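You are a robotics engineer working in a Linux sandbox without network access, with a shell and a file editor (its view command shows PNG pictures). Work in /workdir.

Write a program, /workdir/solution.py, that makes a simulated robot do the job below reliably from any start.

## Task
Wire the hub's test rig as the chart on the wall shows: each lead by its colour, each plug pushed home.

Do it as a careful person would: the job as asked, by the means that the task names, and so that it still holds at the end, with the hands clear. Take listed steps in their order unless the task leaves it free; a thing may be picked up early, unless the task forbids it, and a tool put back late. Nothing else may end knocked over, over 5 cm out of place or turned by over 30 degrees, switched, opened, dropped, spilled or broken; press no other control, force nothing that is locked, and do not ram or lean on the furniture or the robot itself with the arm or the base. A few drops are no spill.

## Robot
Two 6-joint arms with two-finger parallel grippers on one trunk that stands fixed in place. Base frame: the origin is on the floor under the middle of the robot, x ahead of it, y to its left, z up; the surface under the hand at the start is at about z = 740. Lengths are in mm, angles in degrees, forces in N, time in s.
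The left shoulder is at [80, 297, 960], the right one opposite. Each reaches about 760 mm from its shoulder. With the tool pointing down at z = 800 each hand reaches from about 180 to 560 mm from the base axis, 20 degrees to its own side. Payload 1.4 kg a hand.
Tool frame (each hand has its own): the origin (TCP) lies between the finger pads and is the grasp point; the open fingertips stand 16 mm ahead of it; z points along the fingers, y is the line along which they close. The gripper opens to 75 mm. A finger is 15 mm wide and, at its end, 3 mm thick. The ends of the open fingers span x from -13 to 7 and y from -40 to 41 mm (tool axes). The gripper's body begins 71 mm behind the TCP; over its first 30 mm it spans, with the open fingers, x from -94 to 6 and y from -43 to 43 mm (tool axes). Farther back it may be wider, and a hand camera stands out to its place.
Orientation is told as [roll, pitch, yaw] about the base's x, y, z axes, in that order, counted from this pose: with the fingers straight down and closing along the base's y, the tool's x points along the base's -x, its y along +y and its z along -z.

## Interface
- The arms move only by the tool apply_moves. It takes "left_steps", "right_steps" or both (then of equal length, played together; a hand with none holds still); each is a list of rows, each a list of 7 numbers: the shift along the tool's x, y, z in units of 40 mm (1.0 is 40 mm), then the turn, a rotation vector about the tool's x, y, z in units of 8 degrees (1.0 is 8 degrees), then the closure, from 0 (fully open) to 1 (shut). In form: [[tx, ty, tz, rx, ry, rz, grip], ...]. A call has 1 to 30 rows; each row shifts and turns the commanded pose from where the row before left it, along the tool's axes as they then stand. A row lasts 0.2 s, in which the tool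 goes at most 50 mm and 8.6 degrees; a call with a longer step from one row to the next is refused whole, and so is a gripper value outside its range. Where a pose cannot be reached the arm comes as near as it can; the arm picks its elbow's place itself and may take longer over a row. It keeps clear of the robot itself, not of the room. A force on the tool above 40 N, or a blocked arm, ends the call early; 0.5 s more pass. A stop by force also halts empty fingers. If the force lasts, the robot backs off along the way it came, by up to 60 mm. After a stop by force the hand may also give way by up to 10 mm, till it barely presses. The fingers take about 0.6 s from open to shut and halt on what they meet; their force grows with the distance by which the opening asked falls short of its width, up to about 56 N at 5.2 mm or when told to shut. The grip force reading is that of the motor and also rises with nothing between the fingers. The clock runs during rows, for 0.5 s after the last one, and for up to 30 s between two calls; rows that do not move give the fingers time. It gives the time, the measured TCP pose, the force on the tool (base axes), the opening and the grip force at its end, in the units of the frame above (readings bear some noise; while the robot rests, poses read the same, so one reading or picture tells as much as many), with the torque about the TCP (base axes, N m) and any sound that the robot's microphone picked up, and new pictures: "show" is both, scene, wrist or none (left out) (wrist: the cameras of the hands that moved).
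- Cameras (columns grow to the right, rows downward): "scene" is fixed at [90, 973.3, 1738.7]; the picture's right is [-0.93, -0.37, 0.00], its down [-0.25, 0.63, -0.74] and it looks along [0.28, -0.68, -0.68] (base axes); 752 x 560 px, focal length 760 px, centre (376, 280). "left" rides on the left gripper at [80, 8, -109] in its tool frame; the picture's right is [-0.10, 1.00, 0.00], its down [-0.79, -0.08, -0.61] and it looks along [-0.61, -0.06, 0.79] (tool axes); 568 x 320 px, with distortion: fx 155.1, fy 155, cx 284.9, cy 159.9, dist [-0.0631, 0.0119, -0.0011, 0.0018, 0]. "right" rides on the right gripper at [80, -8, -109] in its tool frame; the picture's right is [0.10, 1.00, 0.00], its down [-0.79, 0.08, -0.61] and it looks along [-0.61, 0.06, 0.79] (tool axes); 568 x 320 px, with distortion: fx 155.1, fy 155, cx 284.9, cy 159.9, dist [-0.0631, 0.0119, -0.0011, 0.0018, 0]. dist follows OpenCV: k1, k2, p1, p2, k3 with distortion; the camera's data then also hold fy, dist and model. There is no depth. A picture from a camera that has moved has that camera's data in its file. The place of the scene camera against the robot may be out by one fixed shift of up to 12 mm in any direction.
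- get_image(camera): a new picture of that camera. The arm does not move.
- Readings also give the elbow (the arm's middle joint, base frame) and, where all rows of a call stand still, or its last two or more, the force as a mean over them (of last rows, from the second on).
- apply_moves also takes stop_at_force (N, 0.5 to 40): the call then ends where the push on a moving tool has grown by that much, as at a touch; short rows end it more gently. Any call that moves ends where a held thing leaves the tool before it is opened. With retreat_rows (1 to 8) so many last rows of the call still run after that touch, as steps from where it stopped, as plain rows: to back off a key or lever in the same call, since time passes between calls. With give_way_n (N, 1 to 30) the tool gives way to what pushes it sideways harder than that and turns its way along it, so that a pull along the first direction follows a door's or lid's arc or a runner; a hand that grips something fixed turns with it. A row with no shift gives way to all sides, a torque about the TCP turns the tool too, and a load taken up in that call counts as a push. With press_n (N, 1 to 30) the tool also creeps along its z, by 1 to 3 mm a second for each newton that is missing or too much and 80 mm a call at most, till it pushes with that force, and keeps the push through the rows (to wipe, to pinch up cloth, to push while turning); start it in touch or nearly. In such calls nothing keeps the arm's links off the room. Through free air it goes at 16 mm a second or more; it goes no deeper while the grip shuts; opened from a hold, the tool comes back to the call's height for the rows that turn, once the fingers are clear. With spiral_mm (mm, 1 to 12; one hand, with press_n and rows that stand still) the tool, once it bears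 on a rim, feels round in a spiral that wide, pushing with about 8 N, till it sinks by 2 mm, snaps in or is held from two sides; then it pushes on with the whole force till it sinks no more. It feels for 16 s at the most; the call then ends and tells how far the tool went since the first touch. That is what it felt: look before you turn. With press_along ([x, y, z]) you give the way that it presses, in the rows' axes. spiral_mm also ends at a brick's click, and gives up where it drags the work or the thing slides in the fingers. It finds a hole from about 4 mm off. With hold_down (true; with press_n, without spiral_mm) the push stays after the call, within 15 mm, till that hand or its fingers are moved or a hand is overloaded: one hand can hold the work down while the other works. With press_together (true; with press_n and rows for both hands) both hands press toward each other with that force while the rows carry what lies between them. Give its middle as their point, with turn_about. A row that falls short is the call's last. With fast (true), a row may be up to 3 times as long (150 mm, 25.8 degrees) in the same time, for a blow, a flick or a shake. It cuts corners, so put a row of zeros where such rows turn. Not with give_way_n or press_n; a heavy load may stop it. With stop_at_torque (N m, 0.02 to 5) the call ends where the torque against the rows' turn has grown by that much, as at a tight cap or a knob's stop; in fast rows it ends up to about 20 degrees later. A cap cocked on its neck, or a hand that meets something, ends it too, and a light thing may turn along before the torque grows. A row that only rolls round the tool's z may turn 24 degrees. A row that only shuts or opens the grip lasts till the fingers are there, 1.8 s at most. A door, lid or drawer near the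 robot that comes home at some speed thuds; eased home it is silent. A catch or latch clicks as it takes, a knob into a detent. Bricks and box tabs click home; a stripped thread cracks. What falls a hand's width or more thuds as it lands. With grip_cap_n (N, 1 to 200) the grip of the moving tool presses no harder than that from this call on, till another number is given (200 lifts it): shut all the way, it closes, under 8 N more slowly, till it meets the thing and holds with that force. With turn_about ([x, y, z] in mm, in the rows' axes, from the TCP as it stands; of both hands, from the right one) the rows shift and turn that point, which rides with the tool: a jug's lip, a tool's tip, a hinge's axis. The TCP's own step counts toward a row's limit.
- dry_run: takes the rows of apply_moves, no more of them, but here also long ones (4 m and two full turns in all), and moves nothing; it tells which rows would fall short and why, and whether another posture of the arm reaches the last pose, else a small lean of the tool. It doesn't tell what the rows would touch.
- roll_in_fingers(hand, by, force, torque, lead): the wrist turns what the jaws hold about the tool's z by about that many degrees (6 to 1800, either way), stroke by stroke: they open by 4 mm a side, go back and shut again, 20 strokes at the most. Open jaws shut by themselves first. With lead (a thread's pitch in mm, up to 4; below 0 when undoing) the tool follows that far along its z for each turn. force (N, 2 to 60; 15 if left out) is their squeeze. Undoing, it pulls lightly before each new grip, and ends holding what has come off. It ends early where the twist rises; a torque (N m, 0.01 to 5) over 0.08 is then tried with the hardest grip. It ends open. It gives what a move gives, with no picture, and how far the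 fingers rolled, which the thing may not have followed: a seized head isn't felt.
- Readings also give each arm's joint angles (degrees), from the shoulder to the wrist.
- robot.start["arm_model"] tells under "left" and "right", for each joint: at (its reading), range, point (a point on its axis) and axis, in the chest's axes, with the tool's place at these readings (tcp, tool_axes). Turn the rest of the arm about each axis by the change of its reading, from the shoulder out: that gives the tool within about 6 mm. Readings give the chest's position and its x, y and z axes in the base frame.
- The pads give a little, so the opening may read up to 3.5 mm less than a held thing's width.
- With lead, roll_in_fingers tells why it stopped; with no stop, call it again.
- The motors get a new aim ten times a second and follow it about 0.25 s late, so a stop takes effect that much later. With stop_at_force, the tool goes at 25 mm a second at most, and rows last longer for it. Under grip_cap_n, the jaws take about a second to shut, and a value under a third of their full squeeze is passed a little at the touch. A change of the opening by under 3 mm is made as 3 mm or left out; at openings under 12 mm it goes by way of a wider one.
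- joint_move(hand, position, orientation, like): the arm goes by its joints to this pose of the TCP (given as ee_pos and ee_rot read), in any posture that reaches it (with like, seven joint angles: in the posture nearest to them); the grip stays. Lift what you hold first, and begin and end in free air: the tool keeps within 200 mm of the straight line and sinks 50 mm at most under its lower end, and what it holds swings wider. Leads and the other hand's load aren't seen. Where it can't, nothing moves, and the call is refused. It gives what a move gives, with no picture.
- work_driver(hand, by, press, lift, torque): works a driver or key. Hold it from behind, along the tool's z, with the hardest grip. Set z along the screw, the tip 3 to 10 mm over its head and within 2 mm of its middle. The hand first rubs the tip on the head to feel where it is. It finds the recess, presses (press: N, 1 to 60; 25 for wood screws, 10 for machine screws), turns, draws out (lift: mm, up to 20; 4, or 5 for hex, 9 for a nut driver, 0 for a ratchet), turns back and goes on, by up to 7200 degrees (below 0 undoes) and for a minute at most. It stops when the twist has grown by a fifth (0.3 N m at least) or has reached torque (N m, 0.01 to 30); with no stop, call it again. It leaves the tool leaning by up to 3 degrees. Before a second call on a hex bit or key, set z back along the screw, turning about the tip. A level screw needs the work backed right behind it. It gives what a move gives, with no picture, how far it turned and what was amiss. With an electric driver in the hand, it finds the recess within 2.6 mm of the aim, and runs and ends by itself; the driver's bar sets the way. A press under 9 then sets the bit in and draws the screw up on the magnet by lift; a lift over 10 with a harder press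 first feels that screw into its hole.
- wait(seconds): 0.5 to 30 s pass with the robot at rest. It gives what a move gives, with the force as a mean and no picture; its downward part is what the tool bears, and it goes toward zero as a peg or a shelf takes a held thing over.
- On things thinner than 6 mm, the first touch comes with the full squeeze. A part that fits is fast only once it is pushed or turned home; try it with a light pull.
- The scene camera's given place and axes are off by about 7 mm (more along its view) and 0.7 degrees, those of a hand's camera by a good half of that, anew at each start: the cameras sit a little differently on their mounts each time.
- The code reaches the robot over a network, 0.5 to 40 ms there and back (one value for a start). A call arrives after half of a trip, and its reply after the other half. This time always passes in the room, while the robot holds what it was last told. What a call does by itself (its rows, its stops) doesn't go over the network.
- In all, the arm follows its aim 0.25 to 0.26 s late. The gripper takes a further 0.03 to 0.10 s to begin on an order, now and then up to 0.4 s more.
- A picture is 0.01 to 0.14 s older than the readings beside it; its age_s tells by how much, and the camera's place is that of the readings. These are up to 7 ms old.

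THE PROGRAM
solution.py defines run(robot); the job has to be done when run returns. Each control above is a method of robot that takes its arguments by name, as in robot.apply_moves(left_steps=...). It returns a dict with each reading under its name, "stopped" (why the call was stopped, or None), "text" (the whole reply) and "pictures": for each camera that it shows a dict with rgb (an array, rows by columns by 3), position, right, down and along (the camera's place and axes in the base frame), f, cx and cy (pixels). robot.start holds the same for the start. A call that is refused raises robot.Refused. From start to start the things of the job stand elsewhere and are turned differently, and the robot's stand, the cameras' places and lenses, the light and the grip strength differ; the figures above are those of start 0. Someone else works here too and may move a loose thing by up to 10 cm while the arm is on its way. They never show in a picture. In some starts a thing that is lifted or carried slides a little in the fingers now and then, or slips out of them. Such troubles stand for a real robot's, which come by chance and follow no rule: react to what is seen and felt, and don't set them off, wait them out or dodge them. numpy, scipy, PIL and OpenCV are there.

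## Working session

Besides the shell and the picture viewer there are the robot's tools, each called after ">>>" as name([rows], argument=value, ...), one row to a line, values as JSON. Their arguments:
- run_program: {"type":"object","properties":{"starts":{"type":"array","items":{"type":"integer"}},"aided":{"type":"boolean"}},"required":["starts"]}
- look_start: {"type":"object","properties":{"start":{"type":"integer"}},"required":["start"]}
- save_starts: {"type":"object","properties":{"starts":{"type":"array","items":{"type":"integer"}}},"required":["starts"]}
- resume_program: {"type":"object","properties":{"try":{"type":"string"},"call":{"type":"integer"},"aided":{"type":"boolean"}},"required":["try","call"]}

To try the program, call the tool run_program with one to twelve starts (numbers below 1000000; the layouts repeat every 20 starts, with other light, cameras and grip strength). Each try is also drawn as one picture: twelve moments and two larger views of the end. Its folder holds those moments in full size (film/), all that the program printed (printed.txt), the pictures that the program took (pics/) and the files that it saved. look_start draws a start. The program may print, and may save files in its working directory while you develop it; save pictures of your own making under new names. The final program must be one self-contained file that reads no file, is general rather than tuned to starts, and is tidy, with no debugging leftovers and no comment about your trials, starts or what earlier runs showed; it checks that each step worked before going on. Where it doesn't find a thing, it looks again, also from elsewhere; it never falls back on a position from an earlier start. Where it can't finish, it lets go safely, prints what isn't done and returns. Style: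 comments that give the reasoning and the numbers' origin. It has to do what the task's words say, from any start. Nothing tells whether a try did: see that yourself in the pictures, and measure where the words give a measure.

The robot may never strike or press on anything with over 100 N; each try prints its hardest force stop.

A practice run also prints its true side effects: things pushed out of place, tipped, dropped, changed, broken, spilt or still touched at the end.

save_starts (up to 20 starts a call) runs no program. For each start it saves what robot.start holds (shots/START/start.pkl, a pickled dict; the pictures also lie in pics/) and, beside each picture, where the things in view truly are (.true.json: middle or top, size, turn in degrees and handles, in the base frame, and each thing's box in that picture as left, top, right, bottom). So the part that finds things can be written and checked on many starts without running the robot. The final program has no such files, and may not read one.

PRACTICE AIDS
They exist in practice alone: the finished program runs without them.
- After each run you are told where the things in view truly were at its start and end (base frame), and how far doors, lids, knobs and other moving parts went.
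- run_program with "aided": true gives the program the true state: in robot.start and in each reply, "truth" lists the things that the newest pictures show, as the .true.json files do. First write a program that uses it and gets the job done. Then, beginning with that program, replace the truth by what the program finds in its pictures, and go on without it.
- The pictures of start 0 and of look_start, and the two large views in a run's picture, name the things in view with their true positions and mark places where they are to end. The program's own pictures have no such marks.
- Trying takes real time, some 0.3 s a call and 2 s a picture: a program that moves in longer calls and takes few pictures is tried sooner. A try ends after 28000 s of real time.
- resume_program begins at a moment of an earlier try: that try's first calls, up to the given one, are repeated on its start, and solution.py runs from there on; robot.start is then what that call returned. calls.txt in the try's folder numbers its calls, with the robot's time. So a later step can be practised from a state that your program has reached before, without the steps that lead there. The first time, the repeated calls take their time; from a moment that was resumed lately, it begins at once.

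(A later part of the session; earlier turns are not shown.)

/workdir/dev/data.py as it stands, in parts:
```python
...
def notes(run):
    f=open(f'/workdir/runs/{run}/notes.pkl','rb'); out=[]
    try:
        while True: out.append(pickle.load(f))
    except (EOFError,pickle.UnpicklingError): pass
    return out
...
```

```bash
cd /workdir/dev; python3 story.py 030 44 45 54 55 42 46 77 59 51 48 53 47 | cut -c1-1500
```

```text
== 44
42 hub3/ (-39,-565,-7) ROOM:red11 R c1.1 g11.0 >(-50,-653,-6)
55 hub3/ (-39,-564,-4) ROOM:red41 R c1.3 g14.7 >(-50,-620,-4)
68 tA/ (-86,-407,3) ROOM:red16 R[-13/25] c0.9 g11.0 >(-106,-393,3)
81 hub1/ (-33,-485,-3) R g14.7 tpP! DONE@102
104 tC (-35,-527,-30) R g11.0 tpP! DONE@126
125 tA/ (-106,-393,8) R g11.0 tpP! DONE@151
145 hub2 (-89,-363,48) R g14.7 tpP! DONE@178
170 hub4/ (-129,-583,-5) R c1.4 g14.7 t FAIL(g14.7) w6 >(-65,-464,0)^
204 hub4 (-58,-462,3) R g14.7 t tpP! DONE@252
244 tB (-131,-614,-62) R g11.3 t tpP! DONE@288
285 tD (-90,-628,-85) R~ <286  the arm was blocked (> HIGH
306 tD (-91,-627,-84) R c1.4 HIGH
316 hub3/ (-89,-629,-83) R[-44/25] c1.6~ g1.6 >(-65,-498,-20)^
331 hub3/ (-65,-508,-6)
333 LIFT (-164 10 False 1.00 [-220.58 -469.65    3.39]) (26 22) g0.9 LAND ([-120.   -579.5    21.07] [-108.66 -706.21  -21.07]) [-275.19 -614.5   -26.31]
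352 hub3/ (-123,-600,5) R g14.7 tpP! DONE@423
374 tD (-110,-633,-67) R g11.3 tp tpP! DONE@459
407 netLAN/ (-176,-109,26) L g12.7 tp tpP! DONE@498
443 pcLAN (-160,-149,-84) L g12.9 tpP! DONE@525
465 sup5V/ (-96,-288,-6) ROOM:grey27 L[-13/25] c1.0 g8.5 >(-50,-351,-6)
478 hubHOST/ (-108,-243,-11) L g11.0 t tpP! DONE@586
527 pcUSB (-99,-199,31) L g14.7 tpP! DONE@609
549 sup5V/ (-39,-346,-24) L[-128/25] c1.5 g0.0 >(-157,-294,-24)
564 sup5V/ (-155,-285,-24) L g8.3 tpP! DONE@659
596 hub5V (-159,-338,-83) L g8.5 tpP! DONE@689
632 pc12V (-110,23,3)
634 LIFT (-188 25 False 0.61 [-279.85   -8.51   95.52]) (27) g0.0 LAND ([-110. -130.    0.]) [-281.46 -152.78  -21.  ]
653 pc12V/ (-111,-187,-13)
655 LIFT (-116 25 False 0.96 [-221.61 -155.12  -19.21]) (22 21) g0.0 LAND ([-110.   -106.     -1.34] [-114.22 -134.74    1.34]) [-231.99  -96.49  -30.28] <673 reach>
681 pc12V/ (-110,-188,-13)
683 LIFT (-128 10 False 0.97 [-233.59 -154.97  -16.39]) (23 21) g0.7 LAND ([-110.   -106.     -0.94] [-114.32 -134.92    0.94]) [-240.57 -100.57  -30.57]
716 pc12V (-133,-132,-18) L g8.3 tpP! DONE@837
746 sup12V (-62,-17,92) L[-80/25] c1.5 HIGH
756 sup12V (-61,-12,100) L[-104/10r] c1.6 HIGH
768 sup12V (-61,-12,99) L[-13/25] c3.0 g8.5h3 >(-95,-82,20)^ | 813 NOTFOUND black
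819 PULL pc12VTrue8.30 [820 apply_moves 'pop'] w6 tpP! DONE@967
846 sup12V (-239,-248,-171) L[-13/10r] c0.9 g8.5 >(-170,-184,-85)
859 sup12V (-184,-187,-132) L[-13/25r] c0.9 g8.5 >(-140,-160,-85)
872 sup12V (-151,-181,-115) L[-13/25r] c1.1 g8.5 >(-95,-136,-85)
885 sup12V (-106,-178,-97) L c0.6 g8.5 tpP! DONE@1059............ | 1036 AGAIN pcUSBMISSED25.10 ... | 1088 AGAIN pcUSBMISSED25.10  | 1113 AGAIN pcUSBMISSED25.10  | 1138 AGAIN pcUSBMISSED25.10  | 1163 AGAIN pcUSBMISSED25.10  | 1192 AGAIN pcUSBFalse3.27 PPP END 16 1403.70
== 45
42 hub4/ (-64,-568,-15) ROOM:red28 R[-13/25] c1.0 g14.9 >(-113,-575,-15)
55 tA/ (-79,-425,23) ROOM:red40 R[-13/25] c1.1 g11.2 >(-50,-341,23)
68 hub1/ (-32,-477,-3) R g14.9 tpP! DONE@88
91 tC (-36,-521,-30) R g11.2 tpP! DONE@113
113 tA/ (-52,-340,26) R g11.2 tpP! DONE@140
148 hub2 (-56,-370,40) R c1.0 g14.9 t t t t tpP! DONE@205
209 hub4/ (-112,-574,-14) R c0.6 g14.9 tpP! DONE@230
231 tB (-92,-607,-49) R g11.2 tp tp tpP! DONE@269
270 hub3/ (-68,-641,-4) R g14.9 tpP! DONE@296
294 tD (-81,-670,-61) R g11.2 tp tpP! DONE@332
328 netLAN/ (-58,-124,-35) L g12.9 tpP! DONE@360
351 pcLAN (-81,-152,-64) L g12.5 tpP! DONE@386
372 sup5V/ (-98,-288,-1) ROOM:grey24 L[-13/25] c1.1 g8.2 >(-50,-351,-1)
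385 hubHOST/ (-64,-243,-22) L g11.2 tpP! DONE@425
407 pcUSB (-47,-201,25) L g14.9 tpP! DONE@449
429 sup5V/ (-73,-324,34) L g8.2 tpP! DONE@476
457 hub5V (-102,-351,-86) L~ g8.6 tpPP!L DONE@517
485 sup12V/ (-175,-70,18) L g8.2 tpP! DONE@542
507 pc12V (-193,-30,98) L g8.6 tpP! DONE@569................ END 16 782.30
== 54
42 hub4/ (-37,-572,2) ROOM:red34 R c1.2 g14.8 >(-92,-586,2)
55 tA/ (-24,-412,4) ROOM:red23 R[-13/25] c1.1 g14.8 >(-50,-316,4)
68 tA/ (-24,-412,4) ROOM:red57 R[-13/25] c1.0 g11.3 >(-50,-349,4)
81 hub1/ (-113,-472,27) R g14.8 tpP! DONE@104
109 tC (-93,-518,-51) R g11.3 t tpP! DONE@135
142 tA/ (-48,-348,8) R g11.0 tpP! DONE@167
180 hub2 (-59,-314,52) R~ g0.0h7
193 hub2 (-60,-310,54) R g14.8 tpP! DONE@238
219 hub4/ (-91,-583,8) R g14.8 tpP! DONE@263
241 tB (-61,-618,-43) R g11.3 t tpP! DONE@294
270 hub3/ (-100,-667,22) R g14.8 tpP! DONE@321
294 tD (-101,-682,-69) R g11.3 tp tpP! DONE@356
326 netLAN/ (-104,-111,-17) L g12.8 tpP! DONE@384
349 pcLAN (-114,-150,-67) L g12.8 tpP! DONE@409
371 sup5V/ (-41,-261,-24) ROOM:grey44 L[-13/25] c1.0 g8.4 >(-85,-370,-24)
388 sup5V/ (-41,-258,-8) ROOM:grey78 L c1.0 g8.4 >(-50,-349,-8)
401 hubHOST/ (-102,-238,-24) L g11.3 t tpP! DONE@478
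438 pcUSB (-83,-193,44) L g14.8 t tpP! DONE@508
468 sup5V/ (-55,-351,-22) L g8.4 tpP! DONE@531
490 hub5V (-73,-379,-58) L g8.4 tpP! DONE@562
537 sup12V/ (-73,-43,0)
539 LIFT (-128 25 False 0.91 [-200.52  -43.46    2.93]) (23 23) g0.6 LAND ([-110.   -138.     -1.27] [-108.85  -97.98    1.27]) [-240.68 -136.19  -24.87]
558 sup12V/ (-108,-161,-29) L g8.4 tpP! DONE@630
580 pc12V (-144,-110,89) L[-13/25] c1.1 g8.4 >(-80,-96,20)
593 pc12V (-89,-87,55) L g8.7 tpP! DONE@672................ END 16 880.60
== 55
42 hub1/ (-40,-483,-24) R g14.8 t tpP! DONE@62
70 tC (-56,-521,-35) R g11.2 t tp tpP! DONE@97
104 tA/ (-126,-416,-28) R g11.2 <111 reach> t tpP! DONE@132
137 hub2 (-97,-368,54) R g14.8 t tpP! DONE@169
177 hub4/ (-143,-536,26) R[-13/25] c1.1 g14.8 >(-80,-466,20)^
192 hub4/ (-78,-466,12) R g14.8 tpP! DONE@213
216 tB (-117,-592,-57) R g11.2 tpP! DONE@241
242 hub3/ (-90,-675,-11) R g14.8 tpP! DONE@269
268 tD (-113,-688,-74) R g11.2 tpP! DONE@295
290 netLAN/ (-153,-116,-32) L g12.7 <297 reach> tpP! DONE@328
319 pcLAN (-173,-155,-90) L g12.7 tpP! DONE@357
343 sup5V/ (-39,-295,-30) ROOM:grey13 L[-13/25] c0.9 g8.6 >(-85,-371,-30)
358 sup5V/ (-38,-294,-23) ROOM:grey52 L c1.0 g8.6 >(-71,-343,-23)
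375 hubHOST/ (-103,-223,-8) L g11.2 t tpP! DONE@427
415 pcUSB (-99,-176,53) L g14.8 tpP! DONE@453
439 sup5V/ (-65,-341,-31) L g8.3h3 >(-65,-271,-20)^
454 sup5V/ (-68,-263,-15) L g8.3 tpPP!L DONE@499
481 hub5V (-79,-368,-52) L g8.6 tpP! DONE@524
515 pc12V (-76,-46,-38)
517 LIFT (-188 25 True 0.47 [-204.65   76.88  -92.44]) (27) g0.0 LAND ([-110.   -138.    -38.44]) [-239.08  -21.69  -30.28]
542 pc12V (-76,-47,-41)
546 LIFT (-176 25 True 1.16 [-211.01   59.36  -89.27]) (27) g1.0 LAND ([-100.   -130.    -41.27]) [-235.41  -30.28  -30.28] <555  the held thing left t>
572 sup12V/ (-72,-47,-38)
574 LIFT (-152 10 False 1.18 [-197.74   37.78  -35.36]) (27 12) g1.6 LAND ([-100.   -138.    -38.36] [ -82.67 -103.3   -39.29]) [-224.48  -53.76  -26.31]
611 pc12V (-89,-46,1) L[-92/25] c2.0~ g1.8 >(-149,-80,0)^
636 pc12V (-153,-54,11) L[-56/-5] c1.4 g1.6 >(-153,-54,11)?
649 sup12V/ (-153,-56,8) L[-13/10] c1.5 g8.6 >(-95,-126,8)
662 sup12V/ (-95,-125,8) L g8.6 tpP! DONE@737
684 pc12V (-138,-19,90) L[-56/25] c1.2~ g1.3 >(-135,-98,91)
697 pc12V (-140,-94,108) L[-13/25r] c0.9~ g8.6 >(-95,-96,55)
712 pc12V (-96,-93,67) L g8.3 tpP! DONE@804................ END 16 1011.20
== 42
42 hub4/ (-69,-543,3) ROOM:red7 R[-13/25] c1.0 g11.3 >(-71,-632,3)
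55 hub4/ (-70,-543,3) ROOM:red38 R[-13/25] c1.0 g14.7 >(-71,-599,3)
68 tA/ (-61,-398,16) ROOM:red29 R[-13/25] c0.9 g11.3 >(-106,-391,16)
81 tC/ (-116,-502,-8) R g11.0 t tpP! DONE@102
108 hub1 (-112,-453,57) R g14.7 tpP! DONE@130
134 tA/ (-101,-392,18) R c0.5 g11.3 tpP! DONE@160
161 hub2 (-74,-358,44) R g14.7 tpP! DONE@185
184 hub4/ (-70,-600,1) R g14.7 tpP! DONE@211
208 tB (-71,-636,-48) R g11.3 t tpP! DONE@243
239 hub3/ (-62,-654,36) R g14.7 tpP! DONE@270
262 tD (-49,-680,-58) R g11.3 tpP! DONE@295
286 netLAN/ (-85,-89,21) L g12.7 tpP! DONE@323
308 pcLAN (-68,-129,-48) L g12.7 tpP! DONE@349
332 sup5V/ (-47,-232,-11) ROOM:grey62 R[-13/25] c0.9 g8.3 >(-78,-370,-11)
350 sup5V/ (-43,-231,-1) ROOM:grey91 R[-13/25] c1.1 g8.5 >(-57,-343,-1)
364 hubHOST/ (-108,-241,20) R g11.0 tpP! DONE@420
388 pcUSB (-112,-191,40) L g14.7 tpP! DONE@450
412 sup5V/ (-68,-363,-29) R g8.5 tpP! DONE@480
437 hub5V (-107,-370,-89) R[-13/25r] c0.9 g8.5 >(-95,-362,-55)
450 hub5V (-99,-364,-87) R[-13/25r] c0.9 g8.5 >(-65,-278,-55)^
463 hub5V (-59,-306,-77) R[-13/25] c1.1 g8.5 >(-65,-350,-20)^
476 hub5V (-78,-359,-61) R g8.5 tpP! DONE@561
499 sup12V/ (-170,-46,24) L g8.3 tpP! DONE@590
522 pc12V (-202,-20,102) L[-13/25r] c1.0 g8.3 >(-80,-90,55)^
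535 pc12V (-79,-90,54) L g8.3 tpP! DONE@635................ END 16 838.80
== 46
42 tA/ (-97,-404,25) ROOM:red13 R[-13/25] c1.0 g11.2 >(-120,-397,25)
55 tC/ (-26,-503,0) R g11.2 t tpP! DONE@80
86 hub1 (-42,-461,28) R g14.8 tpP! DONE@104
110 tA/ (-119,-396,31) R g11.2 tpP! DONE@128
130 hub2 (-116,-364,58) R g15.0 tpP! DONE@152
151 hub4/ (-133,-560,15) R g14.8 tpP! DONE@176
172 tB (-123,-609,-61) R g11.2 tpP! DONE@202
195 hub3/ (-134,-643,3) R c0.6 g15.0 tpP! DONE@225
215 tD (-142,-675,-77) R g11.2 tpP! DONE@252
239 netLAN/ (-103,-106,-8) L g12.7 tpP! DONE@278
261 pcLAN (-108,-147,-66) L g12.7 tpP! DONE@304
283 sup5V/ (-40,-220,-10) ROOM:grey75 L[-13/25] c0.9 g8.5 >(-71,-371,-6)
300 sup5V/ (-37,-216,10) ROOM:grey85 L c1.0 g8.5 >(-78,-328,10)
318 hubHOST/ (-114,-247,22) R g11.1 tpP! DONE@371
343 pcUSB (-110,-185,40) L g14.8 tpP! DONE@399
365 sup5V/ (-76,-356,-35) L g8.5 tpP! DONE@423
386 hub5V (-112,-370,-90) L g8.6 tpP! DONE@450
409 sup12V/ (-83,-23,-5)
411 LIFT (-128 25 False 0.87 [-206.22   28.43   -2.03]) (27 27) g0.0 LAND ([-110.46 -137.28    0.17] [-110.    -98.     -0.17]) [-240.71  -96.81  -24.87]
430 sup12V/ (-114,-100,14) L g8.5 tpP! DONE@501
451 pc12V (-117,-79,86) L[-13/25] c0.9 g8.6 >(-65,-96,20)
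464 pc12V (-70,-86,57) L g8.6 tpP! DONE@541................ END 16 743.50
== 77
42 hub3/ (-73,-526,17) ROOM:red17 R[-13/25] c1.1 g11.1 >(-50,-646,10)
59 hub3/ (-71,-526,15) ROOM:red52 R[-13/25] c1.4 g14.7 >(-64,-603,15)
72 tA/ (-105,-412,6) ROOM:red8 R[-13/25] c1.2 g11.1 >(-120,-405,6)
85 tC/ (-32,-424,-3) R g11.1 t tpP! DONE@110
115 hub1 (-47,-403,29) R g15.0 tpP! DONE@133
137 tA/ (-121,-405,8) R g11.1 t tpP! DONE@166
168 hub2 (-110,-367,55) R g14.7 tpP! DONE@198
198 hub4/ (-125,-556,27) R g14.7 tpP! DONE@226
222 tB (-115,-598,-59) R[-80/25] c1.4 g0.0 >(-125,-581,-59)
235 tB (-124,-579,-54) R c1.3 g11.1 t FAIL(g11.1) w6 >(-80,-641,0)^
258 tB (-61,-647,-32) R[-68/25] c1.3~ g0.6 >(-99,-625,-30)
271 tB (-94,-617,-28) R c0.8~ g11.1 tp tp <299  the force on the tool>P!L DONE@322
306 hub3/ (-65,-599,65) R c0.8~ g0.0
318 hub3/ (-98,-657,-81) R g14.7 tpP! DONE@370
344 tD (-119,-569,-156) R[-13/25r] c2.6~ g0.0h6
360 tD (-119,-571,-152) R[-13/25r] c4.0~ g11.4 >(-110,-641,-85)^
377 tD (-108,-612,-121) R[-13/25r] c1.1~ <383  the held thing left t> g11.4 >(-80,-665,-85)
393 tD (-82,-642,-114) R~ g11.7 t tp tp t tp tp t FAIL(g6.0) w6 >(-65,-701,0)^
485 tD (-95,-679,-41) R~ g12.6
499 PULL hub3True14.70 [500 apply_moves 'pop'] w6 [502 apply_moves 'pop'] [503 apply_moves 'pop'] tpP! DONE@588
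529 tD (-156,-589,-11) R~ g6.0 >(-95,-701,-10)
580 tD (-216,-648,-57) R g5.7 >(-140,-641,-20)^
607 tD (-198,-712,-83) R c0.7~ g6.0 >(-170,-641,-20)^
634 tD (-232,-691,-91) R c0.7~ g12.6
646 tD (-239,-688,-94) R[-44/25r] c1.2~ g3.9 >(-140,-581,-20)
665 tD (-202,-609,-72) R c0.9 g11.1 tpP! DONE@804
690 netLAN/ (-95,-108,2) L g12.9 tpP! DONE@830
711 pcLAN (-109,-159,-51) L g12.9 tpP! DONE@854
733 sup5V/ (-39,-297,-32) ROOM:grey11 L[-13/25] c0.9 g8.4 >(-78,-373,-32)
748 sup5V/ (-37,-296,-20) ROOM:grey50 L[-13/25] c0.9 g8.4 >(-64,-345,-20)
761 hubHOST/ (-99,-236,-17) R g11.1 t tpP! DONE@929
804 pcUSB (-91,-188,49) L g14.7 tpP! DONE@961
829 sup5V/ (-61,-348,-30) L g8.4 tpP! DONE@985
852 hub5V (-73,-374,-51) L g8.7 tpP! DONE@1014
881 sup12V/ (-143,-72,-1)
883 LIFT (-92 10 False 1.14 [-234.6   -70.22   -1.06]) (18 18) g1.8 LAND ([-110.   -138.     -1.06] [-109.9   -98.82   -2.11]) [-204.75 -135.94  -30.57]
902 sup12V/ (-93,-164,-28) L g8.4 tp <924  the force on the tool>P!L DONE@1074
931 pc12V (-137,-118,120) L[-13/25r] c0.9~ g8.4 >(-95,-96,55)
946 pc12V (-103,-98,92) L[-13/25r] c0.9~ g8.7h3 >(-65,-84,55)
961 pc12V (-68,-86,66) L g8.4 t tpPPP!L DONE@1168 | 1017 GONE hub 4 | 1017 GONE tester B
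1025 hub4 (-123,-496,78)
1029 LIFT (-92 25 True 2.49 [-120.4  -585.18  119.76]) (21) g1.5 LAND ([-110.  -646.5    0. ]) [-197.8  -669.11  -21.  ] [1037 apply_moves 'pop'] [1038 apply_moves 'pop']
1045 hub4/ (-93,-621,-50) R c1.2 HIGH
1055 hub4/ (-85,-621,-44) R[-80/25] c1.8 g1.5 >(-152,-601,-44)
1070 hub4/ (-117,-604,-40) R c0.8 HIGH
1080 hub4/ (-114,-605,-43) R[-68/25] c1.8 HIGH
1092 hub4/ (-117,-609,-47) R[-104/25] c1.9 g1.2 >(-156,-599,-47)
1109 hub4/ (-149,-594,-52) R c1.7 HIGH
1125 tB/ (-193,-637,-4) R <1131 reach> g0.0 <1135 reach>
1143 tB/ (-197,-616,12) R~ <1144 reach> <1147 reach> <1150 reach> HIGH <1153 reach> <1156 reach>
1162 tB/ (-197,-616,12)
1164 LIFT (-104 25 False 1.19 [-270.04 -676.18   78.46]) (13 17) g0.0 LAND ([-160.   -390.5    12.46] [ -96.89 -370.52  -49.24]) [-234.58 -457.55  -30.28]
1197 hub4 (-134,-596,-49) R c1.3 g14.1 tp tp tp tp tp tp tp FAIL(g14.1) w6 >(-95,-380,0)^ | 1296 GONE hub 3 | 1296 GONE tester D END 12 1514.10
== 59
42 hub4/ (-40,-543,-31) ROOM:red27 R[-13/25] c0.9 g11.2 >(-57,-661,-31)
59 hub4/ (-37,-541,-12) ROOM:red64 R c1.2 g14.8 >(-50,-625,-12)
72 tC/ (-49,-445,-3) R g11.2 tp tpP! DONE@99
100 hub1 (-45,-401,18) R g14.8 tpP! DONE@123
123 tA/ (-113,-425,23)
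125 LIFT (-128 25 False 0.96 [-233.85 -466.6    16.99]) (22 20) HIGH R[-56/25] c1.3 <132 reach> g0.0 >(-160,-443,23)
145 tA/ (-157,-446,18) R c1.5 g11.2 tpP! DONE@173
168 hub2 (-140,-359,66) R g14.8 tpP! DONE@197
190 hub4/ (-52,-626,-13) R g14.8 tpP! DONE@225
215 tB (-66,-658,-51) R g11.2 tpP! DONE@252
240 hub3/ (-75,-683,8) R g14.8 tpP! DONE@276
261 tD (-86,-696,-70) R g11.2 tpP! DONE@304
292 netLAN/ (-66,-110,-25) L g12.8 tpP! DONE@336
314 pcLAN (-79,-148,-49) L g13.0 tpP! DONE@361
337 hub5V/ (-48,-249,-21) ROOM:grey80 L c1.0 g8.3 >(-71,-100,-21)
354 hub5V/ (-45,-253,-59) ROOM:grey90 L c1.0 g8.5 >(-92,-141,-35)
373 hubHOST/ (-160,-196,53) L c0.7~ HIGH
383 hubHOST/ (-146,-199,36) L c0.6 g11.2 t tpP! DONE@454
419 pcUSB (-178,-160,81)
423 sup5V/ (-68,-173,40) ROOM:grey48 L[-164/25] c2.0 g0.0 >(-142,-304,40)^
442 sup5V/ (-66,-178,27) ROOM:grey49 L[-164/10] c1.8 g0.0 >(-79,-297,27)^
457 pcUSB (-178,-160,83) L[-13/25r] c0.9 g14.8 >(-125,-132,55)
470 pcUSB (-134,-134,75) L g14.8 tpP! DONE@549
491 hub5V/ (-7,-331,-55)
493 LIFT (-188 25 True 0.80 [-126.65 -330.71  102.86]) (6 27) g1.3 LAND ([ -53.28 -271.32  -55.47] [-110.   -117.     18.86]) [-173.98 -264.07  -30.28]
516 sup5V (-117,-273,-109)
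520 LIFT (-80 25 False 3.28 [ -91.15 -198.37  -85.17]) (9) g0.0 LAND ([-100. -333.    0.]) [-185.15 -335.73  -30.28]
545 sup5V/ (-102,-263,-113)
547 LIFT (-188 25 True 0.65 [-194.19 -184.9  -149.4 ]) (27 27) g0.4 LAND ([-137.03 -125.16  -61.23] [-130.   -149.    -43.19]) [-254.95 -152.81  -24.87]
566 hub5V/ (-148,-184,-72) L g8.6 tpP! DONE@684
596 sup5V (-167,-202,66) L c0.9 g8.6h3 >(-80,-236,20)^
611 sup5V (-80,-238,18) L g8.3 tpP! DONE@729
643 pc12V (-42,-5,0)
645 LIFT (-188 25 True 0.64 [-206.78  -30.76  105.08]) (27) g2.0 LAND ([-110. -138.    0.]) [-276.82 -156.99  -30.28]
670 sup12V (-122,-208,1)
674 LIFT (-104 10 False 1.06 [-226.29 -208.76    1.37]) (21) g2.2 LAND ([-110. -114.    0.]) [-216.7  -112.12  -30.57]
695 sup12V/ (-118,-141,-17) L g8.6 tpP! DONE@835
720 pc12V (-137,-101,88) L[-13/25] c1.0 g8.6 >(-80,-96,20)
733 pc12V (-92,-86,68) L g8.3 tpP! DONE@877................ END 16 1083.20
== 51
42 hub4/ (-52,-551,2) ROOM:red11 R[-13/25] c1.0 g11.0 >(-50,-647,2)
55 hub4/ (-52,-551,2) ROOM:red42 R[-13/25] c1.0 g14.6 >(-50,-614,2)
68 tC/ (-125,-496,-16) R[-13/25] c1.0 g11.0 >(-80,-566,-16)
81 hub1/ (-85,-461,-15) R g14.8 tpP! DONE@98
103 tC (-83,-570,-50) R g11.0 tpP! DONE@126
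132 tA/ (-141,-467,64)
134 LIFT (-188 25 True 0.71 [-176.53 -560.5   228.94]) (27 27) g0.0 LAND ([-130.   -350.5   -15.21] [ -63.24 -341.05   15.21]) [-227.21 -334.01  -21.  ]
157 tA/ (-105,-409,10) R g5.9 >(-95,-383,10)
170 tA/ (-95,-389,9) R g5.9 >(-65,-363,9)
183 tA/ (-63,-364,9) R g11.0 tpP! DONE@228
206 hub2 (-36,-456,71) R[-13/25] c3.2 g7.4 >(-125,-392,20)^
221 hub2 (-116,-391,81) R~ g7.4 >(-95,-344,20)^
242 hub2 (-103,-331,28) R~ g14.6 t t tpP! DONE@326
280 hub4/ (-47,-617,-5) R g14.8 tpP! DONE@351
302 tB (-55,-649,-47) R g11.0 tpP! DONE@378
326 hub3/ (-76,-675,-14) R g14.6 tpP! DONE@403
349 tD (-98,-694,-72) R g11.0 tp tpP! DONE@436
379 netLAN/ (-122,-103,2) L g12.7 tpP! DONE@463
402 pcLAN (-105,-139,-43) L g12.7 tpP! DONE@488
424 sup5V/ (-60,-281,-12) ROOM:grey13 L[-13/25] c0.9 g8.4 >(-78,-369,-12)
437 sup5V/ (-59,-280,-3) ROOM:grey50 L[-13/25] c0.9 g8.6 >(-57,-343,-3)
450 hubHOST/ (-71,-220,3) R g11.0 tpP! DONE@546
475 pcUSB (-74,-176,41) L g14.6 tpP! DONE@574
496 sup5V/ (-58,-350,-17) L g8.2 tpP! DONE@596
516 hub5V (-78,-376,-52) L g8.6 tpP! DONE@622
546 pc12V (-172,-32,-159)
550 LIFT (-56 25 True 3.60 [-119.47  -22.4  -198.45]) (5) g8.6 L[-44/25r] c4.2 g8.4
568 sup12V/ (-120,-20,-11)
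572 LIFT (-92 -5 False 1.43 [-206.38    0.65   24.  ]) (23 25) g1.3h2 LAND ([-124.18 -148.05  -20.68] [-120.    -82.     20.68]) [-205.1  -112.94  -32.  ]
603 pc12V (-126,-134,-30) L g8.4 t FAIL(g8.2) w6 >(-80,-96,0)^
631 sup12V/ (-79,-165,-18)
633 LIFT (-104 10 False 1.07 [-179.34 -139.5    -8.79]) (20 21) g1.9 LAND ([-100.   -138.      0.16] [-118.47  -79.06   -0.16]) [-202.23 -144.65  -26.31]
654 sup12V/ (-103,-160,-7) L~ g8.7 tpP! DONE@788
687 pc12V (-176,-129,105) L[-44/25r] c1.3 g4.2
697 pc12V (-176,-128,104) L[-56/25r] c1.6 g1.9 >(-110,-96,55)
712 pc12V (-135,-92,106) L[-13/25r] c1.0 g8.6 >(-80,-96,55)
725 pc12V (-90,-92,85) L[-13/25] c0.9 g8.6 >(-95,-132,20)
738 pc12V (-109,-120,69) L g8.7 tpP! DONE@888... | 807 AGAIN tAMISSED0.00  [808 apply_moves 'pop']............ | 949 NOTFOUND green
956 PULL hub2True14.60 [957 apply_moves 'pop'] w6 tpP! DONE@1144
981 tA (-133,-544,5) R[-56/-5] c2.0~ HIGH
993 tA (-134,-548,-5) R[-116/10] c1.5~ g1.7 >(-136,-549,-6)?
1008 tA (-142,-553,-5) R[-80/-5] c1.5~ g1.5 >(-142,-553,-5)?
1023 tA (-147,-558,-8) R[-68/-5] c1.5 g1.7 >(-147,-558,-8)?
1038 tA (-147,-566,-17) R[-13/10] c1.3 g11.2 >(-110,-629,-17)^
1051 tA (-112,-632,-28) R g11.0 t tp tpP! DONE@1259................ END 16 1445.50
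== 48
42 hub4/ (-95,-541,4) ROOM:red25 R[-13/25] c1.1 g14.7 >(-127,-555,4)
55 tA/ (-82,-434,-4) ROOM:red10 R[-13/25] c1.0 g14.7 >(-64,-283,-5)
72 tA/ (-82,-436,-22) ROOM:red42 R[-13/25] c1.0 g11.1 >(-71,-338,-22)
85 tC/ (-132,-485,34) R g11.1 tpP! DONE@104
107 hub1 (-158,-455,47) R g14.7 tpP! DONE@130
132 tA/ (-71,-335,-13) R c0.6 g11.1 tpP! DONE@155
158 hub2 (-92,-283,61) R g14.7 tpP! DONE@182
182 hub4/ (-137,-510,130)
184 LIFT (-188 -5 False 0.73 [-202.21 -407.73  -34.98]) (6 27) g2.1 LAND ([-136.72 -571.45  129.71] [-110.   -630.5   -67.98]) [-200.51 -470.43  -32.  ]
221 hub4 (-78,-501,-4) R[-116/-5] c2.1 g1.5 >(-98,-500,-4)
240 tB/ (-151,-460,79) R[-56/25] c1.4 g0.0 >(-166,-518,79)
253 tB/ (-120,-526,20) R c0.7~ g4.2
265 tB/ (-107,-520,19) R[-56/25] c1.2 g0.3 >(-154,-537,19)
280 hub4/ (-117,-491,13) R[-92/-5] c1.5~ g1.2 >(-117,-491,13)?
295 hub4/ (-120,-492,12) R[-68/-5] c1.5~ g1.2 >(-148,-511,13)
310 tB/ (-125,-548,-2) R g11.1 <317 reach> t tpP! DONE@378
341 hub4 (-141,-459,68) R[-68/25] c1.4~ g1.2 >(-167,-525,66)
354 hub4 (-174,-499,100) R[-56/25] c1.3 g1.2 >(-65,-452,20)^
367 hub4 (-67,-453,30) R[-128/10] c1.8~ g0.9 >(-110,-607,28)
386 hub4 (-146,-570,94) R g14.7 tpP! DONE@459
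407 hub3/ (-86,-670,21) R g14.7 tpP! DONE@485
430 tD (-89,-691,-70) R g11.1 tp tpP! DONE@519
461 netLAN/ (-125,-129,-20) L <466  the force on the tool> g18.3
472 netLAN/ (-124,-130,-17) L c1.4~ <478 reach> g12.6h3 >(-80,-60,-18)
488 netLAN/ (-79,-60,-14) L g12.9 tpP! DONE@579
516 pcLAN (-157,-158,-64) L g12.6 tpP! DONE@608
538 sup5V/ (-37,-307,21) ROOM:grey29 L[-13/25] c0.9 g8.4 >(-92,-321,21)
551 hubHOST/ (-35,-234,-5) L g11.1 tpP! DONE@650
576 pcUSB (-31,-193,23) L g14.7 tpP! DONE@673
602 sup5V/ (-92,-312,34) L g8.4 tpP! DONE@701
622 hub5V (-54,-355,-40) L g8.7 tpP! DONE@723
643 sup12V/ (-26,-116,-8) L[-44/25] c1.4 g0.9 >(-95,-138,-8)
660 sup12V/ (-92,-156,-36) L g8.4 tpP! DONE@768
684 pc12V (-47,-75,35) L g8.7 tpP! DONE@790................ END 16 993.50
== 53
42 hub4/ (-48,-566,-12) ROOM:red37 R[-13/25] c1.0 g14.8 >(-113,-573,-12)
55 tA/ (-43,-398,27) ROOM:red4 R[-13/25] c1.0 g14.8 >(-57,-313,29)
68 tA/ (-42,-398,29) ROOM:red43 R[-13/25] c1.0 g11.2 >(-50,-342,29)
81 hub1/ (-37,-467,-7) R g14.8 tpP! DONE@111
115 tC (-44,-508,-29) R g11.2 tpP! DONE@135
137 tA/ (-51,-341,31) R g11.2 tpP! DONE@163
162 hub2 (-66,-317,52) R g14.8 tpP! DONE@192
193 hub4/ (-106,-568,-5) R g14.8 tpP! DONE@224
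218 tB (-80,-606,-46) R g11.2 tpP! DONE@256
248 hub3/ (-134,-638,8) R g14.8 tpP! DONE@284
273 tD (-138,-672,-76) R g11.2 t tpP! DONE@315
301 netLAN/ (-97,-86,-3) L g11.0 >(-65,-16,-3)
314 netLAN/ (-62,-39,11) L g12.8 tpP! DONE@358
336 pcLAN (-71,-116,-78) L c0.8 g13.2 t tpPP!L DONE@397
369 hubHOST/ (-122,-228,-25) L g11.2 t t tpP! DONE@440
421 pcUSB (-24,-177,-11) L g14.8 tpP! DONE@469
444 sup5V/ (-133,-297,-1) L g8.4 tpP! DONE@496
469 hub5V (-139,-355,-74) L g8.6 t tpP! DONE@528
505 sup12V/ (-138,-113,-87)
507 LIFT (-116 25 True 1.06 [-143.44 -150.82   90.84]) (10 20) g0.0 LAND ([-144.82 -159.34  -87.26] [-140.    -82.     81.84]) [-150.31 -190.66  -30.28]
526 sup12V/ (-141,-109,-93)
528 LIFT (-116 25 False 0.98 [-153.72 -148.82   78.09]) (10 25) g1.2 LAND ([-150.64 -164.41  -88.33] [-150.    -90.     88.33]) [-160.95 -208.08  -24.87]
551 pc12V/ (-175,-192,175)
555 LIFT (-128 25 True 1.61 [ -73.92 -138.73  235.25]) (16 11) HIGH L[-104/25r] c2.1 g1.6 >(-138,-132,175)
576 pc12V/ (-134,-146,179) L[-13/25r] c1.0 g8.6 >(-95,-96,55)
593 sup12V/ (-138,-209,172) L[-13/25r] c2.8 g8.6 >(-65,-172,55)^
608 sup12V/ (-76,-165,90) L[-13/25r] c0.9~ g8.6h2 >(-95,-196,55)^
625 sup12V/ (-99,-190,75) L[-13/25] c0.9 g8.4 >(-65,-208,20)^
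638 sup12V/ (-67,-203,22) L g8.6 tpP! DONE@749
662 pc12V (-107,-131,89) L[-13/25] c1.3 g8.6 >(-65,-96,20)
675 pc12V (-81,-98,77) L g8.6 tpPP!L DONE@801................ END 16 1013.00
== 47
42 hub1/ (-30,-472,-21) R g14.9 tpP! DONE@60
68 tC (-44,-510,-29) R g11.2 tpP! DONE@83
90 tA/ (-107,-403,-6) R g11.2 tpP! DONE@109
112 hub2 (-105,-358,57) R g14.9 tpP! DONE@136
136 hub4/ (-138,-554,20) R g14.9 tpP! DONE@161
157 tB (-97,-615,-38) R g11.2 t t tpP! DONE@199
197 hub3/ (-107,-672,-60) R g14.9 t tpP! DONE@233
229 tD (-154,-658,-82) R g11.2 tp tpP! DONE@267
261 netLAN/ (-141,-107,-8) L g12.9 tpP! DONE@293
282 pcLAN (-157,-156,-69) L g12.9 tpP! DONE@318
305 sup5V/ (-112,-289,-29) ROOM:grey25 R[-13/25] c0.9 g8.6 >(-78,-366,-29)
319 hubHOST/ (-94,-229,44) R g11.2 tpP! DONE@370
342 pcUSB (-111,-187,51) L g14.9 tpP! DONE@400
366 sup5V/ (-89,-341,-29) R c0.6 g8.6 tpP! DONE@431
396 hub5V (-138,-335,-110) R[-13/25r] c1.0~ g8.6 >(-95,-362,-55)
411 hub5V (-94,-359,-72) R[-13/25] c1.0 g8.6 >(-65,-350,-20)
424 hub5V (-71,-358,-50) R g8.2 tpP! DONE@499
448 sup12V/ (-124,-8,89)
450 LIFT (-188 25 True 0.62 [-183.76 -165.4   149.04]) (27 27) g2.0 LAND ([-117.51 -138.82   10.71] [-110.   -106.    -10.71]) [-281.36 -104.16  -30.28]
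469 sup12V/ (-128,-132,9) L g8.6 tpP! DONE@561
495 pc12V (-119,-66,57) L g8.2 t tpP! DONE@591. | 553 AGAIN tCMISSED0.00 .............. | 717 NOTFOUND red
724 PULL hub1True14.90 w6 [726 apply_moves 'pop'] w11 [728 apply_moves 'pop'] tp tp tp tp tpPP!L DONE@891
789 tC (-152,-476,-1) R[-56/25] c1.3~ g1.7 >(-204,-469,-1)
802 tC (-203,-487,-21) R[-13/25] c0.9 g11.2 >(-110,-629,-20)^
815 tC (-110,-634,-26) R g11.2 tpP! DONE@947.............. | 988 AGAIN tCMISSED0.00 . | 1029 NOTFOUND red
1036 PULL hub1True14.90 [1037 apply_moves 'pop'] w6 [1039 apply_moves 'pop'] tp tp tp tp tp tp tp FAIL(g14.9) w6 >(-80,-362,0)^
1138 hub1 (-86,-368,-33) R~ g14.9 tp tpPP!L DONE@1312
1210 tC (-188,-493,-13) R <1215  the force on the tool> g12.2 <1218 reach>
1222 tC (-187,-492,-15) R[-44/25] c1.2 g0.7 >(-206,-487,-15)
1235 tC (-210,-499,-28) R[-13/25] c1.0 g11.2 >(-155,-593,-20)
1248 tC (-155,-599,-26) R g11.2 tpP! DONE@1414................ END 16 1595.50
```

```bash
cd /workdir/dev; cat dist.py; sed -n 1,60p ../runs/030_start44/out.txt | cut -c1-200 | tail -20; grep -n "AGAIN" ../runs/030_start44/out.txt | head -30; python3 -c "
from data import *
N=notes('030_start44'); print(N[-5]['truth'])"
```

```text
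from data import *
import re,glob
col={s:c for c,ss in C.CHART.items() for s in ss}
NOM={'wide':527.4,'narrow':526,'round':528,'network':529.4}
for b in sys.argv[1].split(','):
  for d in sorted(glob.glob(f'/workdir/runs/{b}_start*')):
    run=d.split('/')[-1]; N=notes(run); L=open(d+'/out.txt').read().split('\n')
    ev=[(int(m[1]),m[2],m[3]) for l in L if (m:=re.match(r'(\d+) (DONE|PULL) (.*?) (\d+ \d+\.\d+|True.*)$',l))]
    y0=round((N[-1]['rig'][1,3]-37)/50)*50+37
    for n,w,sock in ev:
        if w!='DONE': continue
        end=min([k for k,w2,s2 in ev if s2==sock and k>n]+[9999]); kind=C.SOCKETS[sock][1]; y=y0-C.SOCKETS[sock][0]; out=[]; last=None; base=None
        for k in N:
            if not n<k['n']<end-4: continue
            T=[t for t in k['truth'] or [] if col[sock] in t['name'] and 'plug' in t['name'] and kind in t['name']]
            if not T: continue
            t=min(T,key=lambda t:abs(t['centre'][1]-y)+abs(t['centre'][2]-788))
            if len(T)<(2 if kind in('round','network') else 1) and abs(t['centre'][1]-y)>10: continue
            x=t['centre'][0]; x=x-NOM[kind]+(50 if x<500 else 0); s=(round(x),round(t['centre'][1]-y),round(t['centre'][2]-788))
            bad=x<-1.2 or abs(s[1])>1 or abs(s[2])>1
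            if bad and s!=last: out.append(f"{k['n']}{k['tag'][:4]}{s}".replace(' ',''))
            if not bad and last is not None: out.append(f"{k['n']}ok")
            last=s if bad else None
        if out: print(run,sock,n,*out[:7],'...',out[-1] if len(out)>7 else '')
68 free [0.17 0.12 0.48] -0.73 3.91 -3.40
68 GRASP right (-13.20 25 False) 0.95 
72 down [ 0.01 -0.21  0.16] [ 0.1  -0.14 -1.05] [-4.1 -2.8  4.5]
74 shut True 11.00 -1.12
74 ASIDE [-106.   -392.98    3.14] True True
81 spots red ((0.97 [ -33. -525.   -4.]) (0.97 [ -30. -485.   -2.]))
81 spots green ((0.96 [-107. -395.    8.]) (0.91 [ -87. -367.    5.]))
81 spots blue ((0.98 [ -50. -622.  -15.]) (0.98 [ -59. -653.  -19.]))
81 spots white ((0.98 [ -94. -285.   -1.]) (0.89 [-100. -326.   -4.]))
81 SIGHT hub 1 (([ -32.53 -484.62   -2.72] 8.66 13) ([ -34.83 -524.33   -2.6 ] 9.49 12)) truth ()
81 free [ 0.55  0.12 -0.  ] -0.77 1.66 -1.17
81 GRASP right (-13.20 40.00 False) 0.05 
85 down [-0.12  0.16  0.06] [-0.65  0.37 -0.32] [-2.3 -0.4  5.2]
87 shut True 14.70 -0.32
87 TRY hub_1 wide 0
91 short -1.72 -0.86
93 short 0.54 -0.59
93 slid [-0.92 -0.09  1.31 -0.02 -2.45  0.39] 1.64
93 miss [-0.21 -0.62]
94 miss [-0.21 -0.35]
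619:929 AGAIN tester D False 0.24
622:938 AGAIN tester C False 0.07
625:947 AGAIN tester B False 1.13
628:956 AGAIN tester A False 0.24
631:965 AGAIN hub 4 False 0.19
634:974 AGAIN hub 3 False 0.07
637:983 AGAIN hub 2 False 0.09
640:992 AGAIN hub 1 False 1.17
643:1001 AGAIN hub HOST False 0.29
646:1011 AGAIN hub 5 V False 0.25
649:1020 AGAIN supply 5 V False 0.33
652:1029 AGAIN supply 12 V False 0.40
655:1036 AGAIN computer USB MISSED 25.10
658:1045 AGAIN computer 12 V False 0.26
661:1054 AGAIN computer LAN False 0.30
664:1063 AGAIN network LAN False 0.73
683:1088 AGAIN computer USB MISSED 25.10
702:1113 AGAIN computer USB MISSED 25.10
721:1138 AGAIN computer USB MISSED 25.10
740:1163 AGAIN computer USB MISSED 25.10
760:1192 AGAIN computer USB False 3.27
[{'name': 'black test lead', 'centre': [455.0, 224.0, 767.0], 'corners': [[414.0, 261.0, 758.0], [498.0, 142.0, 787.0], [507.0, 142.0, 788.0], [428.0, 284.0, 755.0]], 'top_z': 788.0}, {'name': 'black round plug', 'centre': [528.0, 241.0, 788.0], 'size': [10.0, 10.0, 46.0], 'yaw': -90.0, 'tilt': 89, 'foot_top_z': [783.0, 793.0]}, {'name': 'black round plug', 'centre': [528.0, 141.0, 788.0], 'size': [10.0, 10.0, 46.0], 'yaw': -91.0, 'tilt': 90, 'foot_top_z': [782.0, 794.0]}, {'name': 'orange test lead', 'centre': [448.0, 276.0, 767.0], 'corners': [[398.0, 256.0, 742.0], [415.0, 233.0, 755.0], [507.0, 277.0, 788.0], [507.0, 337.0, 788.0]], 'top_z': 788.0}, {'name': 'orange network plug', 'centre': [529.0, 337.0, 788.0], 'size': [14.0, 12.0, 49.0], 'yaw': -90.0, 'tilt': 91, 'foot_top_z': [781.0, 794.0]}, {'name': 'orange network plug', 'centre': [529.0, 277.0, 788.0], 'size': [14.0, 12.0, 49.0], 'yaw': -90.0, 'tilt': 90, 'foot_top_z': [782.0, 794.0]}, {'name': 'grey test lead', 'centre': [455.0, 100.0, 769.0], 'corners': [[412.0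, 125.0, 744.0], [450.0, 28.0, 774.0], [507.0, 5.0, 788.0], [504.0, 205.0, 785.0]], 'top_z': 790.0}, {'name': 'grey wide plug', 'centre': [524.0, 205.0, 786.0], 'size': [16.0, 8.0, 45.0], 'yaw': -90.0, 'tilt': 95, 'foot_top_z': [780.0, 792.0]}, {'name': 'grey narrow plug', 'centre': [526.0, 5.0, 788.0], 'size': [12.0, 7.0, 42.0], 'yaw': -90.0, 'tilt': 91, 'foot_top_z': [784.0, 792.0]}, {'name': 'white test lead', 'centre': [437.0, 71.0, 770.0], 'corners': [[385.0, 88.0, 754.0], [384.0, 54.0, 747.0], [507.0, 35.0, 788.0], [507.0, 102.0, 788.0]], 'top_z': 788.0}, {'name': 'white round plug', 'centre': [528.0, 101.0, 788.0], 'size': [10.0, 10.0, 46.0], 'yaw': -91.0, 'tilt': 90, 'foot_top_z': [783.0, 794.0]}, {'name': 'white round plug', 'centre': [528.0, 35.0, 788.0], 'size': [10.0, 10.0, 46.0], 'yaw': -90.0, 'tilt': 90, 'foot_top_z': [781.0, 795.0]}, {'name': 'green test lead', 'centre': [427.0, -126.0, 765.0], 'corners': [[363.0, -108.0, 745.0], [366.0, -144.0, 743.0], [507.0, -196.0, 788.0], [507.0, -55.0, 788.0]], 'top_z': 788.0}, {'name': 'green wide plug', 'centre': [527.0, -55.0, 788.0], 'size': [16.0, 8.0, 45.0], 'yaw': -90.0, 'tilt': 90, 'foot_top_z': [784.0, 792.0]}, {'name': 'green narrow plug', 'centre': [526.0, -196.0, 788.0], 'size': [12.0, 7.0, 42.0], 'yaw': -90.0, 'tilt': 90, 'foot_top_z': [784.0, 792.0]}, {'name': 'red test lead', 'centre': [443.0, -146.0, 765.0], 'corners': [[454.0, -56.0, 773.0], [474.0, -254.0, 780.0], [507.0, -268.0, 788.0], [507.0, -25.0, 788.0]], 'top_z': 788.0}]
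```

```bash
cd /workdir/dev; sed -n 652,762p ../runs/030_start44/out.txt | grep -v INSPECT | cut -c1-220; python3 dist.py 030 | grep -E "start44|start47|start51"
```

```text
1029 AGAIN supply 12 V False 0.40
1034 down [-0.16 -0.4  -0.17] [-0.02  1.65  3.59] [-4.   2.3  5.1]
1036 down [-0.14 -0.33 -0.08] [0.08 1.62 2.85] [-5.6  1.8  5. ]
1036 AGAIN computer USB MISSED 25.10
1041 down [-0.63  0.1  -0.01] [-1.52  1.34 -1.5 ] [-1.2 -0.2  1.4]
1045 push [ 8.03  0.14 -0.01] rot [-0.02  1.4  -0.14] F [-8.5  2.   0.7] 8.30 
1045 AGAIN computer 12 V False 0.26
1050 down [-0.35  0.24  0.1 ] [-0.6  -0.23 -1.61] [ 1.1 -0.6  1.8]
1054 push [10.54  0.1   0.  ] rot [-0.18  1.21 -0.15] F [ 2.  -1.4 -2.3] 12.90 
1054 AGAIN computer LAN False 0.30
1059 down [-0.35  0.11 -0.05] [-0.07  1.53 -0.68] [ 0.3 -0.1  3.1]
1063 push [11.05  0.55  0.09] rot [0.01 0.56 0.15] F [ 0.5 -0.7 -0.7] 12.70 
1063 AGAIN network LAN False 0.73
1086 down [ 0.29 -0.42 -0.18] [1.37 0.24 3.67] [-1.7  0.5  5.2]
1088 down [ 0.26 -0.38 -0.18] [1.4  0.06 2.92] [-2.4  1.   5.9]
1088 AGAIN computer USB MISSED 25.10
1111 down [ 0.09 -0.11  0.22] [0.36 0.78 3.52] [-1.2  0.2  3.6]
1113 down [ 0.07 -0.07  0.03] [0.57 0.52 2.38] [-1.6  0.8  6.1]
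1113 AGAIN computer USB MISSED 25.10
1136 down [-0.17 -0.23  0.06] [1.98 0.33 4.08] [-2.2  0.6  5. ]
1138 down [-0.05 -0.65 -0.03] [2.1  0.19 2.54] [-5.6 -0.2  7.2]
1138 AGAIN computer USB MISSED 25.10
1161 down [ 0.16 -0.26 -0.16] [1.72 0.2  3.67] [-0.7  1.3  4. ]
1163 down [ 0.18 -0.34 -0.14] [ 1.9  -0.04  3.1 ] [-2.6  0.6  4.6]
1163 AGAIN computer USB MISSED 25.10
1186 down [ 0.25 -0.24  0.27] [ 1.43 -0.17  3.77] [-1.   0.2  5.5]
1188 down [ 0.22 -0.27  0.18] [ 1.9  -0.47 -0.1 ] [ 0.4 -0.7  2.7]
1192 push [10.91  0.19  0.22] rot [ 0.12  0.23 -0.29] F [-6.1 -0.6 -1.1] 14.70 
1192 AGAIN computer USB False 3.27
1194 push [10.87  0.19  0.25] rot [ 0.12  0.34 -0.26] F [ 3.1 -0.2 -2.3] 14.70 
1196 push [10.71  0.23  0.8 ] rot [-0.63 -5.16 -0.44] F [-0.7  1.1  2.6] 14.70 
030_start44 network LAN 439 774down(0,0,-2) 776down(0,1,-2) 778ok ... 
030_start44 computer USB 545 762down(0,0,-4) 764down(0,0,-5) 766hove(-2,1,-2) 828far(-2,0,-2) 893far(-1,-3,0) 895stan(-2,-3,0) 900touc(-1,-5,0) ... 1198ok
030_start44 computer 12 V 738 750down(-1,0,-2) 752down(-1,0,-3) 754ok 762down(-1,0,-2) 764down(-1,0,-3) 766ok ... 
030_start51 tester A 202 237lay(-1,-5,0) 805down(-1,-4,-6) 807shut(-2,-4,-8) 810abov(-6,-11,-42) 965far(-132,-12,-39) 987down(-132,-14,-39) 991hove(-134,-15,-39) ... 1075back(-13,-3,-5)
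```

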